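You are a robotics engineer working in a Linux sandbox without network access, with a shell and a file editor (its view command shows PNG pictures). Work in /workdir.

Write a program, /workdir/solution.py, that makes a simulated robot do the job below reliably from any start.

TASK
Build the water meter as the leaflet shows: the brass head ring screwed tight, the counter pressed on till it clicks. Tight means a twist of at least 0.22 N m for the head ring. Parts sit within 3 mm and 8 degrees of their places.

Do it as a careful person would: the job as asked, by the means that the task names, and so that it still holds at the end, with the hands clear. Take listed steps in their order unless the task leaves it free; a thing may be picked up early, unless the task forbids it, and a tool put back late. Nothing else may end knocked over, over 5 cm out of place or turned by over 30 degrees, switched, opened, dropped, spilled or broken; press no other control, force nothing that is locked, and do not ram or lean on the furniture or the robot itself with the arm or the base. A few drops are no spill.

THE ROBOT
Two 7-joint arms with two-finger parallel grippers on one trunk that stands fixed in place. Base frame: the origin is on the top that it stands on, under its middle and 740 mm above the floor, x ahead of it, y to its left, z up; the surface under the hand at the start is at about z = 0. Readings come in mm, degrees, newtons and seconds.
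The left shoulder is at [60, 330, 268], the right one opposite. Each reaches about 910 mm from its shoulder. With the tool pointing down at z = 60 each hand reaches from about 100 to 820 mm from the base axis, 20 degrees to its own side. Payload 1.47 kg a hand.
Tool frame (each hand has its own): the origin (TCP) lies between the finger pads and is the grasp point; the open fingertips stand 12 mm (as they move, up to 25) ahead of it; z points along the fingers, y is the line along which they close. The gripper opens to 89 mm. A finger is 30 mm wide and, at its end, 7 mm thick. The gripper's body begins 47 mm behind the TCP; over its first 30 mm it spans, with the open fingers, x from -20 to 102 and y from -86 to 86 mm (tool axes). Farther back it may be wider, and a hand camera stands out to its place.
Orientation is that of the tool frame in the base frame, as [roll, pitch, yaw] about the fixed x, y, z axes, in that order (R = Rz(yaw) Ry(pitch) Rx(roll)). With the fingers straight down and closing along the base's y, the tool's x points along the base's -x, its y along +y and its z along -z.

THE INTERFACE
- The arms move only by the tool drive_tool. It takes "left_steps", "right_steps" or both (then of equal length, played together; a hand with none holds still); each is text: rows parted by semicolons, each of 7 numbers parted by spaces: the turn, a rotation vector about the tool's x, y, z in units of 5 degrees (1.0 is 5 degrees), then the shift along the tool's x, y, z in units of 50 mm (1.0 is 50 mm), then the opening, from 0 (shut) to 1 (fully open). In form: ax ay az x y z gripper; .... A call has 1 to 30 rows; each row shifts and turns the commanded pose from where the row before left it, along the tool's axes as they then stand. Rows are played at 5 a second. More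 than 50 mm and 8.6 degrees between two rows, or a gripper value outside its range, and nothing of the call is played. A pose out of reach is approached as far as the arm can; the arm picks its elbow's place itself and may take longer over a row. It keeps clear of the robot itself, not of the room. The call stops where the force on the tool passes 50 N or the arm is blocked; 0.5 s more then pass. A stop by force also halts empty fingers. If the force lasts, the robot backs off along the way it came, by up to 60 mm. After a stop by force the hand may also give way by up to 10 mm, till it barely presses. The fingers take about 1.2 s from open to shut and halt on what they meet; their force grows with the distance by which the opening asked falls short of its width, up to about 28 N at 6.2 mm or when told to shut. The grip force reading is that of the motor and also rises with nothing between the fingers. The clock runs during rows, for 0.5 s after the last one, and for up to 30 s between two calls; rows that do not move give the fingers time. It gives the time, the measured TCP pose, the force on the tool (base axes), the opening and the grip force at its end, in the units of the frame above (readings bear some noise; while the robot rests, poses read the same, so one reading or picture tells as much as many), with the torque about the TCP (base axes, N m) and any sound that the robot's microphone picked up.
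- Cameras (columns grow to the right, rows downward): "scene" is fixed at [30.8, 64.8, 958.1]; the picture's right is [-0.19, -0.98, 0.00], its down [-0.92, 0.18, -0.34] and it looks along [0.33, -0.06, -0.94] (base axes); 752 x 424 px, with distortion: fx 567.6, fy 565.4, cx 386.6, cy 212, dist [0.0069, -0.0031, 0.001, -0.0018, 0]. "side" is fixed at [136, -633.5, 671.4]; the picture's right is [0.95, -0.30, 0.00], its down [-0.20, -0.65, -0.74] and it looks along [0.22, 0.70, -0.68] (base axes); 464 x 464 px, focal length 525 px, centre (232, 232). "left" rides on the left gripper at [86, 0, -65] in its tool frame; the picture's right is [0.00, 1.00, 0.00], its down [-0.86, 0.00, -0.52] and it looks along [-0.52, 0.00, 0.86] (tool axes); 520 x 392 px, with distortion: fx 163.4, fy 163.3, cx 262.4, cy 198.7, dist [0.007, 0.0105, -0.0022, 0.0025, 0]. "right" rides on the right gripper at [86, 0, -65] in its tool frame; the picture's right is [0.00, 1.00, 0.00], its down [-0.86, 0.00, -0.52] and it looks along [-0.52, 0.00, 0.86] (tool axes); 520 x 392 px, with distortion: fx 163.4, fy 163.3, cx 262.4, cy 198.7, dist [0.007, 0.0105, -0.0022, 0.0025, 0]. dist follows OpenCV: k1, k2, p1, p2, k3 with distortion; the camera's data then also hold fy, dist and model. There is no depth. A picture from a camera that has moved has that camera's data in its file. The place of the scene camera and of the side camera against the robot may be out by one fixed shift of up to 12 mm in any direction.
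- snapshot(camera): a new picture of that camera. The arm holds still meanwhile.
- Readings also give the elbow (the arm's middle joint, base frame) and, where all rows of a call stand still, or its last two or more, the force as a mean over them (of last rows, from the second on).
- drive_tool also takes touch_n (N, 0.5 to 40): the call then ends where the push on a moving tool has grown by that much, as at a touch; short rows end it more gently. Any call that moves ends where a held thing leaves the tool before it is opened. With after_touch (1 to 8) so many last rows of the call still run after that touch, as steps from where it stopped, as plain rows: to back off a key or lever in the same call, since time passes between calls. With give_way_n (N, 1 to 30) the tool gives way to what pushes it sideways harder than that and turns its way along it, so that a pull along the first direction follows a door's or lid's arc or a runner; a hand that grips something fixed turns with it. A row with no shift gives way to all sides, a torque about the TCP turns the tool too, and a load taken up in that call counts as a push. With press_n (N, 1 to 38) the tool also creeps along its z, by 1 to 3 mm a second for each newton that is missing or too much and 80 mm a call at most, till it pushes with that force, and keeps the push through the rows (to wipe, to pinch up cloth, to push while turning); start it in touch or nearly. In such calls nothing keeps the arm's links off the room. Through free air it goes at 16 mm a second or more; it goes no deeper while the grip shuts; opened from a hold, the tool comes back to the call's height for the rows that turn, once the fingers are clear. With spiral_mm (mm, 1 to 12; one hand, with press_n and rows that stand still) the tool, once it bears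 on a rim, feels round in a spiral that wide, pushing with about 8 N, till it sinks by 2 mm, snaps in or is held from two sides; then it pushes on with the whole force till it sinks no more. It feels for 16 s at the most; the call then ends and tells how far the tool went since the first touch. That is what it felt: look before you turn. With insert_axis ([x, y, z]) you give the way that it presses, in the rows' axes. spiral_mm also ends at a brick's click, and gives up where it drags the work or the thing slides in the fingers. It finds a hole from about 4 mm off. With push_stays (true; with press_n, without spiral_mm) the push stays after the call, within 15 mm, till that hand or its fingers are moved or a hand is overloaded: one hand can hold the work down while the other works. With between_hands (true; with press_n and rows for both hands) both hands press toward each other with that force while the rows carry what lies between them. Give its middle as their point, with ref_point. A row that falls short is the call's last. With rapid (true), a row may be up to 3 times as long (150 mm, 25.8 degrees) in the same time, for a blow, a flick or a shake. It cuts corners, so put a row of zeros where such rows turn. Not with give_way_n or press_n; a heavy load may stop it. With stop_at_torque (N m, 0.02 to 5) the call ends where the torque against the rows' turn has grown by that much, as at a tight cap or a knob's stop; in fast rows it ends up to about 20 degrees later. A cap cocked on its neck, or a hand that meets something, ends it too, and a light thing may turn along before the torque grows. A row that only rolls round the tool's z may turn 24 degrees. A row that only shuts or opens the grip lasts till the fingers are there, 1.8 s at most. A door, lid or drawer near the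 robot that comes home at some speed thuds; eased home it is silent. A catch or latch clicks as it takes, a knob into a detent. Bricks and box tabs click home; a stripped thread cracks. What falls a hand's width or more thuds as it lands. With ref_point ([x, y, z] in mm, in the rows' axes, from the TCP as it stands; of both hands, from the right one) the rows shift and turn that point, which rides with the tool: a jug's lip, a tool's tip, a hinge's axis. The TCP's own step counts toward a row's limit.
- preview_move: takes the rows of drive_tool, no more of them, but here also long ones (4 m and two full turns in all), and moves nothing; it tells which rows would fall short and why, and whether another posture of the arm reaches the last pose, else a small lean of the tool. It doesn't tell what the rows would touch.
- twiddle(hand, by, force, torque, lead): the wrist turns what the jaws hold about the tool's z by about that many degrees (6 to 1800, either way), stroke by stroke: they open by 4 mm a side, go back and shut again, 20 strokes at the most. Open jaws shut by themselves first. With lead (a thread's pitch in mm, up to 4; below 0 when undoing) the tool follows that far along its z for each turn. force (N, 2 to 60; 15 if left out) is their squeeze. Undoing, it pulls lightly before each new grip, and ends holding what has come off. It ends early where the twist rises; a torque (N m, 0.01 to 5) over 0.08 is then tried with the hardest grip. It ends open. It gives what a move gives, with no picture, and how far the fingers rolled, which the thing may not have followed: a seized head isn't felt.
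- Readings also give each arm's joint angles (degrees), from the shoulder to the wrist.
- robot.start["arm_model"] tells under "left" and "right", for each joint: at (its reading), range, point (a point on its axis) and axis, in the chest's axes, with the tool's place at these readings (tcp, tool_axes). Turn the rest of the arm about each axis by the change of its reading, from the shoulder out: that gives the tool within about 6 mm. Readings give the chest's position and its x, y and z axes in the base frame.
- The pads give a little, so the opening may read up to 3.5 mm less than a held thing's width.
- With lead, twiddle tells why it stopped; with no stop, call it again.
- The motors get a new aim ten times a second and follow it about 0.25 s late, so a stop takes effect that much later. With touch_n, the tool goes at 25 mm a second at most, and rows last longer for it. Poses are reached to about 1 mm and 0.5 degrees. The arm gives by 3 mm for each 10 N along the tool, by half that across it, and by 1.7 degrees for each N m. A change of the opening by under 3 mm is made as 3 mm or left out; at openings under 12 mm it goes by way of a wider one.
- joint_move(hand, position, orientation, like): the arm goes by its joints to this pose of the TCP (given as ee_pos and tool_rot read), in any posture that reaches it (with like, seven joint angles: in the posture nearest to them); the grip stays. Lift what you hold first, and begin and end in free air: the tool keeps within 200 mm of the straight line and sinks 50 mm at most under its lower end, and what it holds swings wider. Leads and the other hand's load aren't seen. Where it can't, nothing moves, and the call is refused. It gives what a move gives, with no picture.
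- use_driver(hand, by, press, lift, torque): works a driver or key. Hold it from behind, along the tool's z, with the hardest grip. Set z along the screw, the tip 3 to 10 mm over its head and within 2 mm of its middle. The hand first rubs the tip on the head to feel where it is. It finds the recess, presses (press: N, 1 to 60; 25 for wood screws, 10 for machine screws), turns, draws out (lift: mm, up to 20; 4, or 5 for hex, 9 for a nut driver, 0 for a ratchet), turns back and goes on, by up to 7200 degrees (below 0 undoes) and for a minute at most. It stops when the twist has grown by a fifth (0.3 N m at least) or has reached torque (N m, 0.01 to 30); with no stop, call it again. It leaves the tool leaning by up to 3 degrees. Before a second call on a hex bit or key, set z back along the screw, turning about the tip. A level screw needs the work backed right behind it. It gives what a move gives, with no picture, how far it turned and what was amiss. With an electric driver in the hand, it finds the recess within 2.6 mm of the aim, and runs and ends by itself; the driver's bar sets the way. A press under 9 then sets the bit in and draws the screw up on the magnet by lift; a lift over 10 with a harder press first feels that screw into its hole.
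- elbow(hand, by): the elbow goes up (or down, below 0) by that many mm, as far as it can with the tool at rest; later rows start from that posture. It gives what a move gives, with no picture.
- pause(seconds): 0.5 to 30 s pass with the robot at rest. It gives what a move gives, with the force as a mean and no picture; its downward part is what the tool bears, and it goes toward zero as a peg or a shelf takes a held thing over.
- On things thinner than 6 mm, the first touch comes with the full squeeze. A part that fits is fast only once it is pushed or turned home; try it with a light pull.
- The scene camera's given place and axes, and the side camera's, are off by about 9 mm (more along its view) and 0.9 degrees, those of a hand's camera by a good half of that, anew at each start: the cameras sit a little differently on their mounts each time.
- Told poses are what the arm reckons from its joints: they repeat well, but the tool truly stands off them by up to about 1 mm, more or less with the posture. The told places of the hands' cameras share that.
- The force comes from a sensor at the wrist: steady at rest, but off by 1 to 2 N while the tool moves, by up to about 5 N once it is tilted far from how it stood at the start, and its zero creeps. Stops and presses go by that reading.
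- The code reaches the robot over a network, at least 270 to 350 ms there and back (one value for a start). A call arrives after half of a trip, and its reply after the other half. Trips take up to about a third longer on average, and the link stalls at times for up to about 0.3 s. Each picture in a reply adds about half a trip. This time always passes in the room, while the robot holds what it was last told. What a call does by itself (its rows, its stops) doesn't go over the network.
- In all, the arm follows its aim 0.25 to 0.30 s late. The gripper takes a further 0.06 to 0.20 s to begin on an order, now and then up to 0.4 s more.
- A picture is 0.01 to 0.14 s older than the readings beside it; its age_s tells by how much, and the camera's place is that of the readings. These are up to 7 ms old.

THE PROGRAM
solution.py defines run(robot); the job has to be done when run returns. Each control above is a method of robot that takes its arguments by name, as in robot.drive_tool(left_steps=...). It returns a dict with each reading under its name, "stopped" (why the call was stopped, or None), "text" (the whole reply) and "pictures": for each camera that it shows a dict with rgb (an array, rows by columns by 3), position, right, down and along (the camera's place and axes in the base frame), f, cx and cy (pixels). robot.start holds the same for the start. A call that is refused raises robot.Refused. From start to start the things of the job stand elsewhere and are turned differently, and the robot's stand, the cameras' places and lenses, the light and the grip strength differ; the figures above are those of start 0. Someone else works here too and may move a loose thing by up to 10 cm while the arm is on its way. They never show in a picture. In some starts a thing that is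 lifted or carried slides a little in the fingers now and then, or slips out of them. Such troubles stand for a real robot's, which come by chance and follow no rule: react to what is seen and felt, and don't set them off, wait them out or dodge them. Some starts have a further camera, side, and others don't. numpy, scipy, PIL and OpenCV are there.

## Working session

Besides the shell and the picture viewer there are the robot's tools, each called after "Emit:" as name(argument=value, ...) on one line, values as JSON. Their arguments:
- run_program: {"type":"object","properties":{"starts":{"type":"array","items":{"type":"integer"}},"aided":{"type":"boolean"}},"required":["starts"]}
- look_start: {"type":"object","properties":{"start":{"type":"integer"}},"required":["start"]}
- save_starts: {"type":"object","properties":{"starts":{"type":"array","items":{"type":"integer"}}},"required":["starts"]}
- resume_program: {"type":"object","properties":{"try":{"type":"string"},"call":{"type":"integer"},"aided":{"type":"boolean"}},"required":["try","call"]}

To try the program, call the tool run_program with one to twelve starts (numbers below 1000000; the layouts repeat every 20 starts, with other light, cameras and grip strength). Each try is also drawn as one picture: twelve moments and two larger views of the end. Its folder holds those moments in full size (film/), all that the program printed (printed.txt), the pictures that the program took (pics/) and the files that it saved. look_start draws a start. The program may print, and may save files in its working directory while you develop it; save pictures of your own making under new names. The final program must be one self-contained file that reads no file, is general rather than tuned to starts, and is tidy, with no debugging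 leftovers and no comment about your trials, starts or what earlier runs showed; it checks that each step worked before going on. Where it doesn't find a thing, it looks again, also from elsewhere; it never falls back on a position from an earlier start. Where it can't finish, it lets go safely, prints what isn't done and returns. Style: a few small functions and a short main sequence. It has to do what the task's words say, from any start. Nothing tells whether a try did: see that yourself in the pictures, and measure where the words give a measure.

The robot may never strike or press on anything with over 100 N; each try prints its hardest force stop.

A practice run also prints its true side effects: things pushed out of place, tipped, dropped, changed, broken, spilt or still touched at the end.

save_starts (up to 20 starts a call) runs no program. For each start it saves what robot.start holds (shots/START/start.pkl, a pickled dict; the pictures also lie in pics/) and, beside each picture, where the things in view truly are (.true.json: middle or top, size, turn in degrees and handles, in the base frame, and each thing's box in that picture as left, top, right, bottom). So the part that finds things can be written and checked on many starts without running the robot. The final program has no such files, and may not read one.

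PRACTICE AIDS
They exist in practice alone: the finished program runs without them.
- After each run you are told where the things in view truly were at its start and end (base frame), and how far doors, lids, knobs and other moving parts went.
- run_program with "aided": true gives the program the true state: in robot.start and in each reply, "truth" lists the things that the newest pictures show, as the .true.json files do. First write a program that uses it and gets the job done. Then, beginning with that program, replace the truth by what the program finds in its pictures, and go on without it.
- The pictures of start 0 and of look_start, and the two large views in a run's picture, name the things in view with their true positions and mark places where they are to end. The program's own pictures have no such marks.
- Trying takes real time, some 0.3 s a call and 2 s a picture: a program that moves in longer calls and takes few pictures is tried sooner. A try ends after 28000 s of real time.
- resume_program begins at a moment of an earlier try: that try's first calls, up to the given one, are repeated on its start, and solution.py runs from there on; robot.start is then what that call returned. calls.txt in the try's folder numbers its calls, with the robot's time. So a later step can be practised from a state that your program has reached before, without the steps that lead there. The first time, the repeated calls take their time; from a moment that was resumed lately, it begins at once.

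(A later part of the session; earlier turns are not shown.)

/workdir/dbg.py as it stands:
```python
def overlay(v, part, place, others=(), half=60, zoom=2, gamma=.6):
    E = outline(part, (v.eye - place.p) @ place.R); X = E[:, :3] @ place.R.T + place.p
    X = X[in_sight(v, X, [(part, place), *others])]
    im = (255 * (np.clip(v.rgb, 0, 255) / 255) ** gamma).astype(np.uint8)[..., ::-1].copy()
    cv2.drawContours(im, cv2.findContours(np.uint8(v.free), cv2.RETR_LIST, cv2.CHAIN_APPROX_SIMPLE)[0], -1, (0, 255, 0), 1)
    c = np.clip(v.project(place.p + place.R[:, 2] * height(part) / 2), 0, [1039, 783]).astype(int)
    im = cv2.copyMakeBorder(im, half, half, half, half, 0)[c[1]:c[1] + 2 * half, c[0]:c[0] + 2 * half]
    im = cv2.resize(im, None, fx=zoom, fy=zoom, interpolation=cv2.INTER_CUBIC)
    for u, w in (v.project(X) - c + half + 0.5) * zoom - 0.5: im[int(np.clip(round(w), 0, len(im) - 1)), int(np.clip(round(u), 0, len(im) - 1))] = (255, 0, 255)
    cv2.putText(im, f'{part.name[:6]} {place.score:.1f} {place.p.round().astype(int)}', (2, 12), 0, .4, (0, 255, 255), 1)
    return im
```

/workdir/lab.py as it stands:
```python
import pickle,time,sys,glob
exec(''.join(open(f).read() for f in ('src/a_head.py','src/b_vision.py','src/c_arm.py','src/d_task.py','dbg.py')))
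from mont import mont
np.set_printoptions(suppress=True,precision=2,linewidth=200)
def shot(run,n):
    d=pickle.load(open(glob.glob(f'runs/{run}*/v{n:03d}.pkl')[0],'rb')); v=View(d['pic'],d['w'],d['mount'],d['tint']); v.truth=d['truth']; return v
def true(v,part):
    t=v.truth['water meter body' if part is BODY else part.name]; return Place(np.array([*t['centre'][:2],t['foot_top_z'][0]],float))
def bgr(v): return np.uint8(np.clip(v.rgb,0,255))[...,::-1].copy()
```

```bash
cd /workdir && cat build.sh && wc -l src/*.py dbg.py lab.py x1.py && cat x1.py && cat src/a_head.py src/b_vision.py
```

```text
#!/bin/bash
# build.sh [final]
cd /workdir
if [ "$1" = final ]; then cat src/a_head.py src/b_vision.py src/c_arm.py src/d_task.py | grep -v '#DBG' > solution.py
else cat src/a_head.py src/b_vision.py src/c_arm.py src/d_task.py dbg.py src/e_debug.py $1 > solution.py; fi
python -m py_compile solution.py && wc -l solution.py
   55 src/a_head.py
  209 src/b_vision.py
  246 src/c_arm.py
  268 src/d_task.py
   21 src/e_debug.py
   11 dbg.py
    9 lab.py
   23 x1.py
  842 total
def run(robot):
    cell = Cell(robot); A = cell.arms[0]; A.grip = 0
    p0 = A.p.copy(); log('start', p0, A.R[:, 0], A.width)
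    def tr(tag):
        A.picture(); t = TRUTH[STRAINER.name]; log('   true', tag, t['centre'], t['tilt'], 'tcp', A.p.round(1))
    tr('0')
    X, Y = A.R[:, 0] * [1, 1, 0], A.R[:, 1] * [1, 1, 0]
    for name, ax in (('x', X), ('y', Y)):
        for d in (-3.5, -2.5, -1.5, -.5, .5, 1.5, 2.5):
            A.go(p0 + ax * d)
            A.go(p0 + ax * d - UP * 31, step=2, touch_n=3)
            log(name, d, 'down', (p0[2] - A.p[2]).round(1), A.reply['left_ft_force'])
            A.shift(UP * (p0[2] - A.p[2]), step=5)
    tr('1')
    for name, ax, d in (('x', X, 2), ('y', Y, 3), ('x', X, -4.5)):
        A.go(p0 + ax * d)
        A.go(p0 + ax * d - UP * 31, step=2, touch_n=3)
        log(name, d, 'down', (p0[2] - A.p[2]).round(1))
        A.drive([[0] * 6] * 3, press_n=6, spiral_mm=4)
        log('spiral', (A.p - p0) @ np.c_[X, Y, UP], A.reply['text'][-600:].replace('\n', ' | ')[-500:], list(A.reply)[-6:])
        A.aim = A.p, A.R
        tr('s')
        A.shift(UP * (p0[2] - A.p[2]), step=5)
"""Builds the water meter: finds each part with the hand cameras, stacks it in the body,
screws the head ring tight and presses the counter on. Units: mm, degrees, newtons."""
from collections import namedtuple

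import cv2
import numpy as np
from scipy.ndimage import maximum_filter
from scipy.sparse import csr_matrix
from scipy.sparse.csgraph import dijkstra
from scipy.spatial.distance import cdist
from scipy.spatial.transform import Rotation as Rot

rng = np.random.default_rng(1)
UP = np.array([0.0, 0.0, 1.0])
OPEN = 88.7

# A part is a pile of tubes (inner radius, outer radius, low, high) about its axis, with circles of
# known colour (radius, height, colour). It is gripped `depth` below its top, where it is `width` wide.
# `seat` is the height of its foot in the finished meter.
Part = namedtuple('Part', 'name tubes colours width depth seat vanes', defaults=[0])
BODY = Part('body', [(20, 23.5, 37, 44.1)], [(21.7, 44.1, 'brass'), (45, 8, 'plate')], 47, 0, 0)
STRAINER = Part('strainer basket', [(16.3, 18.5, 0, 33.3)],
                [(18.5, 14, 'slots'), (18.5, 22, 'slots'), (17.4, 33.3, 'white')], 36.4, 8, 20)
CHAMBER = Part('measuring chamber', [(13.4, 15.6, 0, 41.2)],
               [(15.6, 10, 'blue'), (15.6, 30, 'blue'), (12, 41.2, 'blue')], 30.6, 8, 22)
IMPELLER = Part('impeller', [(0, 5.4, 41.8, 46.8), (0, 5.4, 21, 41.8)],
                [(5.4, 10, 'red'), (5.4, 28, 'red'), (2.5, 46.8, 'black')], 10.9, 9, 26, 6)
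COVER = Part('chamber cover', [(0, 18.2, 7, 9.3), (0, 9.8, 9.3, 25.5)],
             [(15, 9.3, 'black'), (6, 25.5, 'black')], 20, 11, 57)
SEAL = Part('sealing ring', [(19.4, 23.7, 0, 7.8)], [(21.5, 7.8, 'green')], 47.4, 7, 44)
HEAD = Part('head ring', [(10.8, 27.5, 0, 34.2)], [(16, 34.2, 'brass'), (24, 34.2, 'brass')], 54.9, 20, 37)
COUNTER = Part('counter', [(0, 20, 23.9, 24.4), (0, 21.5, 0, 23.9)],
               [(21.5, 8, 'teal'), (21.5, 16, 'teal'), (17, 24.4, 'white')], 42.9, 11, 71)
STEPS = [STRAINER, CHAMBER, IMPELLER, COVER, SEAL, HEAD, COUNTER]

# Where a thing is: its foot, its axes, and how well the pictures bear that out.
Place = namedtuple('Place', 'p R score', defaults=[np.eye(3), 0.0])


class Stuck(Exception):
    """A step did not work out."""


def height(part):
    return max(tube[3] for tube in part.tubes)


def tip(opening):
    """How far the fingertips stand ahead of the TCP."""
    return np.sqrt(55 ** 2 - (opening / 2 - 8.9) ** 2) - 30.0


def turned(vector):
    return Rot.from_rotvec(vector, degrees=True).as_matrix()


# ---------------------------------------------------------------- seeing

# Middle and spread of log brightness, log red/green, log blue/green and log local contrast, against the table.
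COLOURS = {
    'brass': ((-0.3, 0.26, -0.85, 0), (0.9, 0.18, 0.35, 99)), 'plate': ((-0.65, -0.07, 0.12, 0), (0.35, 0.1, 0.12, 99)),
    'blue': ((-1.0, -0.58, 0.6, 0), (0.9, 0.45, 0.3, 99)), 'red': ((-1.3, 1.05, -0.15, 0), (0.9, 0.45, 0.3, 99)),
    'green': ((-0.6, -0.7, -0.46, 0), (0.8, 0.35, 0.17, 99)), 'teal': ((-0.85, -0.52, -0.05, 0), (0.7, 0.24, 0.13, 99)),
    'black': ((-1.35, 0, 0.03, 0), (0.5, 0.15, 0.15, 99)), 'white': ((0.4, 0, 0, 0), (0.4, 0.08, 0.09, 99)),
    'slots': ((-0.15, 0.03, -0.04, -2.3), (0.35, 0.07, 0.09, 0.9))}
FINGER_EDGES = [((-11, 0.15, -2.4), (11, 0.15, -2.4)), ((-14.5, 0.15, -30), (-14.5, 0.15, -5)),
                ((15.5, 7.05, -4.5), (15.5, 7.05, -14)), ((15.2, 2.5, -3), (15.2, 5.5, -3))]
CAMERA_AT = np.array([86.0, 0.0, -65.0])
CAMERA_AXES = turned([0, -31.13, 0]) @ turned([0, 0, 90])


def likeness(tone, colour):
    middle, spread = np.float32(COLOURS[colour])
    return np.exp(-0.5 * np.square((tone - middle) / spread).sum(-1))


def log_colours(rgb):
    red, green, blue = np.moveaxis(np.log(np.maximum(rgb, 0) + 4), -1, 0)
    return np.stack([green, red - green, blue - green], -1)


def grey_point(pictures):
    """A camera's colour cast: the commonest tint in its pictures is the table's."""
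    tints = np.vstack([log_colours(cv2.resize(np.float32(p['rgb'][:230]), (100, 50), interpolation=cv2.INTER_AREA))
                       .reshape(-1, 3)[:, 1:] for p in pictures])
    tint = np.zeros(2)
    for reach in (0.3, 0.15, 0.1, 0.07, 0.05, 0.04, 0.04, 0.04):
        tint = np.median(tints[np.linalg.norm(tints - tint, axis=1) < reach], 0)
    return tint


class View:
    """A hand camera's picture, straightened, with its edge directions and colours."""

    def __init__(self, picture, opening, mount=np.zeros(6), tint=(0, 0)):
        told = np.array([picture['right'], picture['down'], picture['along']]).T
        self.eye, self.R = picture['position'] + told @ mount[:3], told @ turned(mount[3:])
        self.tool = told @ CAMERA_AXES.T
        self.tcp, self.opening = picture['position'] - self.tool @ CAMERA_AT, opening
        K = np.array([[picture['f'], 0, picture['cx'] - 0.5], [0, picture.get('fy', picture['f']), picture['cy'] - 0.5],
                      [0, 0, 1]])
        self.K = K * [[2], [2], [1]]
        size = tuple(2 * n for n in picture['rgb'].shape[1::-1])
        maps = cv2.initUndistortRectifyMap(K, np.array(picture.get('dist', [0] * 5), float), None, self.K, size, cv2.CV_32FC1)
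        rgb = cv2.remap(np.float32(picture['rgb']), *maps, cv2.INTER_CUBIC, borderMode=cv2.BORDER_REPLICATE)
        rgb = cv2.GaussianBlur(rgb, (0, 0), 1)
        self.rgb = rgb  #DBG
        gx, gy = cv2.Scharr(rgb, -1, 1, 0), cv2.Scharr(rgb, -1, 0, 1)
        energy = (gx * gx + gy * gy).sum(2)
        usual = cv2.GaussianBlur(energy, (0, 0), 6) + 6 * np.median(energy[::4, ::4])
        edges = np.dstack([(gx * gx - gy * gy).sum(2) / usual, (2 * gx * gy).sum(2) / usual])
        self.edges = [cv2.GaussianBlur(edges, (0, 0), 3) * 2, edges]
        tone = log_colours(rgb)
        tone -= np.float32([np.median(tone[:460:4, ::4, 0]), *tint])
        detail = np.square(tone[..., 0] - cv2.GaussianBlur(tone[..., 0], (0, 0), 3))
        self.tone = np.dstack([tone, np.log(cv2.GaussianBlur(detail, (0, 0), 3) + 1e-5) / 2])
        self.free = self.without_hand(cv2.remap(np.ones(picture['rgb'].shape[:2], np.float32), *maps, cv2.INTER_NEAREST))

    def without_hand(self, free):
        """Clears the mask where the hand is in the way."""
        y, z = self.opening / 2, tip(self.opening)
        blade = [(x, *yz) for x in (-15, 15.5) for yz in ((y, z - 2.5), (y + 7, z - 2.5), (y, z - 40), (y + 9, z - 40))]
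        link = [(x, *yz) for x in (-15, 12) for yz in ((y + 4, z - 20), (y + 12, z - 20), (y, z - 50), (y + 18, z - 42),
                                                       (52, -70), (5, -70))]
        palm = [(25, y, z) for z in (-47, -90) for y in (-45, 45)]
        for shape in (blade, link, np.multiply(blade, [1, -1, 1]), np.multiply(link, [1, -1, 1]), palm):
            cv2.fillConvexPoly(free, cv2.convexHull(np.int32(self.project(shape @ self.tool.T + self.tcp))), 0)
        return cv2.erode(free, np.ones((7, 7)))

    def project(self, X):
        P = np.float32(X - self.eye) @ np.float32(self.K @ self.R.T).T
        return P[..., :2] / np.maximum(P[..., 2:], 1)

    def sample(self, image, X):
        return cv2.remap(image, self.project(X), None, cv2.INTER_LINEAR)

    def match(self, X, T, sharp=True):
        """How strongly the picture has edges through the points X that run along T."""
        uv = self.project(X)
        du, dv = np.moveaxis(self.project(X + T) - uv, -1, 0)
        field = cv2.remap(self.edges[sharp], uv, None, cv2.INTER_LINEAR)
        return ((dv * dv - du * du) * field[..., 0] - 2 * du * dv * field[..., 1]) / (du * du + dv * dv + 1e-6)


def climb(score, spread, count=200, rounds=12):
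    """Cross-entropy search for the parameters that score best, on blurred edges first."""
    mean, cov = np.zeros(len(spread)), np.diag(np.square(spread, dtype=float))
    for k in range(rounds):
        trials = rng.multivariate_normal(mean, cov, count * (3 if k == 0 else 1))
        best = trials[np.argsort(-score(trials, k > 3))[:count // 10]]
        mean, cov = best.mean(0), 0.75 * np.cov(best.T) + 0.25 * cov
    return mean, score(mean[None], True)[0]


def line(a, b, step=1.5):
    """Points and their directions."""
    X = np.linspace(a, b, max(6, int(np.linalg.norm(np.subtract(b, a)) / step)))
    return np.c_[X, np.tile((X[1] - X[0]) / np.linalg.norm(X[1] - X[0]), (len(X), 1))]


def circle(r, z, step=1.5):
    a = np.linspace(0, 2 * np.pi, max(8, int(2 * np.pi * r / step)), endpoint=False)
    return np.c_[r * np.cos(a), r * np.sin(a), 0 * a + z, -np.sin(a), np.cos(a), 0 * a]


def find_mount(view):
    """How the camera sits on the hand (shift and turn in its own axes), from the fingers in its picture."""
    E = np.vstack([line(a, b) for a, b in FINGER_EDGES]) + [0, view.opening / 2, tip(view.opening), 0, 0, 0]
    E = np.vstack([E, E * [1, -1, 1, 1, -1, 1]])
    X, T = (E[:, :3] - CAMERA_AT) @ CAMERA_AXES, E[:, 3:] @ CAMERA_AXES

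    def score(mounts, sharp):
        back = turned(mounts[:, 3:]) @ view.R.T
        return (view.match((X - mounts[:, None, :3]) @ back + view.eye, T @ back, sharp).mean(1)
                - 0.1 * np.square(mounts[:, 3:]).sum(1))
    return climb(score, [4, 4, 6, 0.3, 0.3, 0.3], 300, 20)[0]


def outline(part, eye):
    """Edge points, directions and weights of a part as seen from `eye`; creases weigh less than silhouettes."""
    pieces = []
    for inner, outer, low, high in part.tubes:
        for r, z, facing in ((outer, high, eye[2] > high), (outer, low, eye[2] < low), (inner, high, -1)):
            C = circle(r, z)[:999 if r else 0]
            pieces.append(np.c_[C, np.where(facing * ((eye - C[:, :3])[:, :2] * C[:, :2]).sum(1) > 0, 0.4, 1)])
        if np.hypot(*eye[:2]) > 1.5 * outer and high - low > 3:
            for a in np.arctan2(eye[1], eye[0]) + np.array([-1, 1]) * np.arccos(outer / np.hypot(*eye[:2])):
                L = line(*[(outer * np.cos(a), outer * np.sin(a), z) for z in (low + 1, high - 1)], 2.5)
                pieces.append(np.c_[L, np.ones(len(L))])
    for k in range(part.vanes):
        corners = np.array([(8, 0, 0), (12.4, 0, 0), (12.4, 0, 18), (8, 0, 18)]) @ turned(UP * 360 * k / part.vanes)
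        L = np.vstack([line(a, b) for a, b in zip(corners, corners[1:])])
        pieces.append(np.c_[L, np.full(len(L), 0.35)])
    return np.vstack(pieces)


def in_sight(view, X, things):
    """Which points are in the picture and hidden neither by the hand nor by the (part, place) things."""
    rays = view.eye - X
    rays = X[:, None] + (rays / np.linalg.norm(rays, axis=1)[:, None])[:, None] * np.arange(1, 90)[:, None]
    seen = view.sample(view.free, X[None])[0] > 0.5
    for part, place in things:
        local = (rays - place.p) @ place.R
        r, z = np.hypot(local[..., 0], local[..., 1]), local[..., 2]
        for inner, outer, low, high in part.tubes:
            seen &= ~((r >= inner * 1.02) & (r < outer - 0.3) & (z > low + 0.3) & (z < high - 0.3)).any(1)
    return seen


def scorer(view, part, place, others):
    """A function that tells how well the part fits the picture at each of many places near this one."""
    def visible(points):
        return points[in_sight(view, points[:, :3] @ place.R.T + place.p, [(part, place), *others])]
    E = visible(outline(part, (view.eye - place.p) @ place.R))
    spots = [(visible(circle(r, z, 4))[:, :3], colour) for r, z, colour in part.colours]
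    spots = [(S, colour) for S, colour in spots if len(S) > 2]

    def score(p, R, sharp):
        if len(E) < 20 or not spots:
            return np.zeros(len(p))
        Rt = R.transpose(0, 2, 1)
        edge = view.match(E[:, :3] @ Rt + p[:, None], E[:, 3:6] @ Rt, sharp) @ E[:, 6] / (E[:, 6].sum() + 8)
        hues = [likeness(view.sample(view.tone, S @ Rt + p[:, None]), colour).mean(1) for S, colour in spots]
        return (edge + (0.4 if sharp else 1)) * np.exp(np.log(np.add(hues, 0.02)).mean(0))
    return score


def fit(views, part, place, spread, others=(), axes=np.eye(3)):
    """The best place near this one; `spread` says how far it may shift along and turn about the axes."""
    scores = [scorer(view, part, place, others) for view in views]
    middle = place.R[:, 2] * (part.tubes[0][2] + height(part)) / 2

    def moved(steps):
        turn = turned(steps[:, 3:5] @ axes[:, :2].T)
        return (place.p + middle + steps[:, :3] @ axes.T - turn @ middle,
                turn @ place.R @ turned(steps[:, 5:] * UP))
    step, score = climb(lambda steps, sharp: np.mean([s(*moved(steps), sharp) for s in scores], 0),
                        [*spread, 20 * bool(part.vanes)])
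    p, R = moved(step[None])
    return Place(p[0], R[0], score)


def candidates(view, part, count=6):
    """Spots on the table where the part's colours lie as they should."""
    grid = np.stack(np.meshgrid(np.arange(-90, 560, 2.5), np.arange(-690, 690, 2.5), [3.0]), -1)[:, :, 0]
    distance = np.hypot(*np.ogrid[-55:56:2.5, -55:56:2.5])
    total = 1
    for r, z, colour in part.colours:
        ring = np.exp(-0.5 * np.square((distance - r) / 2))
        hue = likeness(view.sample(view.tone, grid + UP * z), colour) * view.sample(view.free, grid + UP * z)
        total = total * np.maximum(cv2.filter2D(hue, -1, ring / ring.sum()), 0) ** (1 / len(part.colours))
    peaks = (total == maximum_filter(total, 11)) & (total > 0.1)
    return list(grid[peaks][np.argsort(-total[peaks])[:count]])


def sightings(view, part, others=(), hints=()):
    """Places where the part may stand in this picture."""
    found = []
    for spot in [*hints, *candidates(view, part)]:
        place = fit([view], part, Place(spot), [5, 5, 0, 0, 0], others)
        rims = np.vstack([circle(tube[1], z, 4) for tube in part.tubes for z in tube[2:]])[:, :3]
        found.append(place._replace(score=place.score * view.sample(view.free, rims[None] + place.p).mean() ** 2))
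    return found
```

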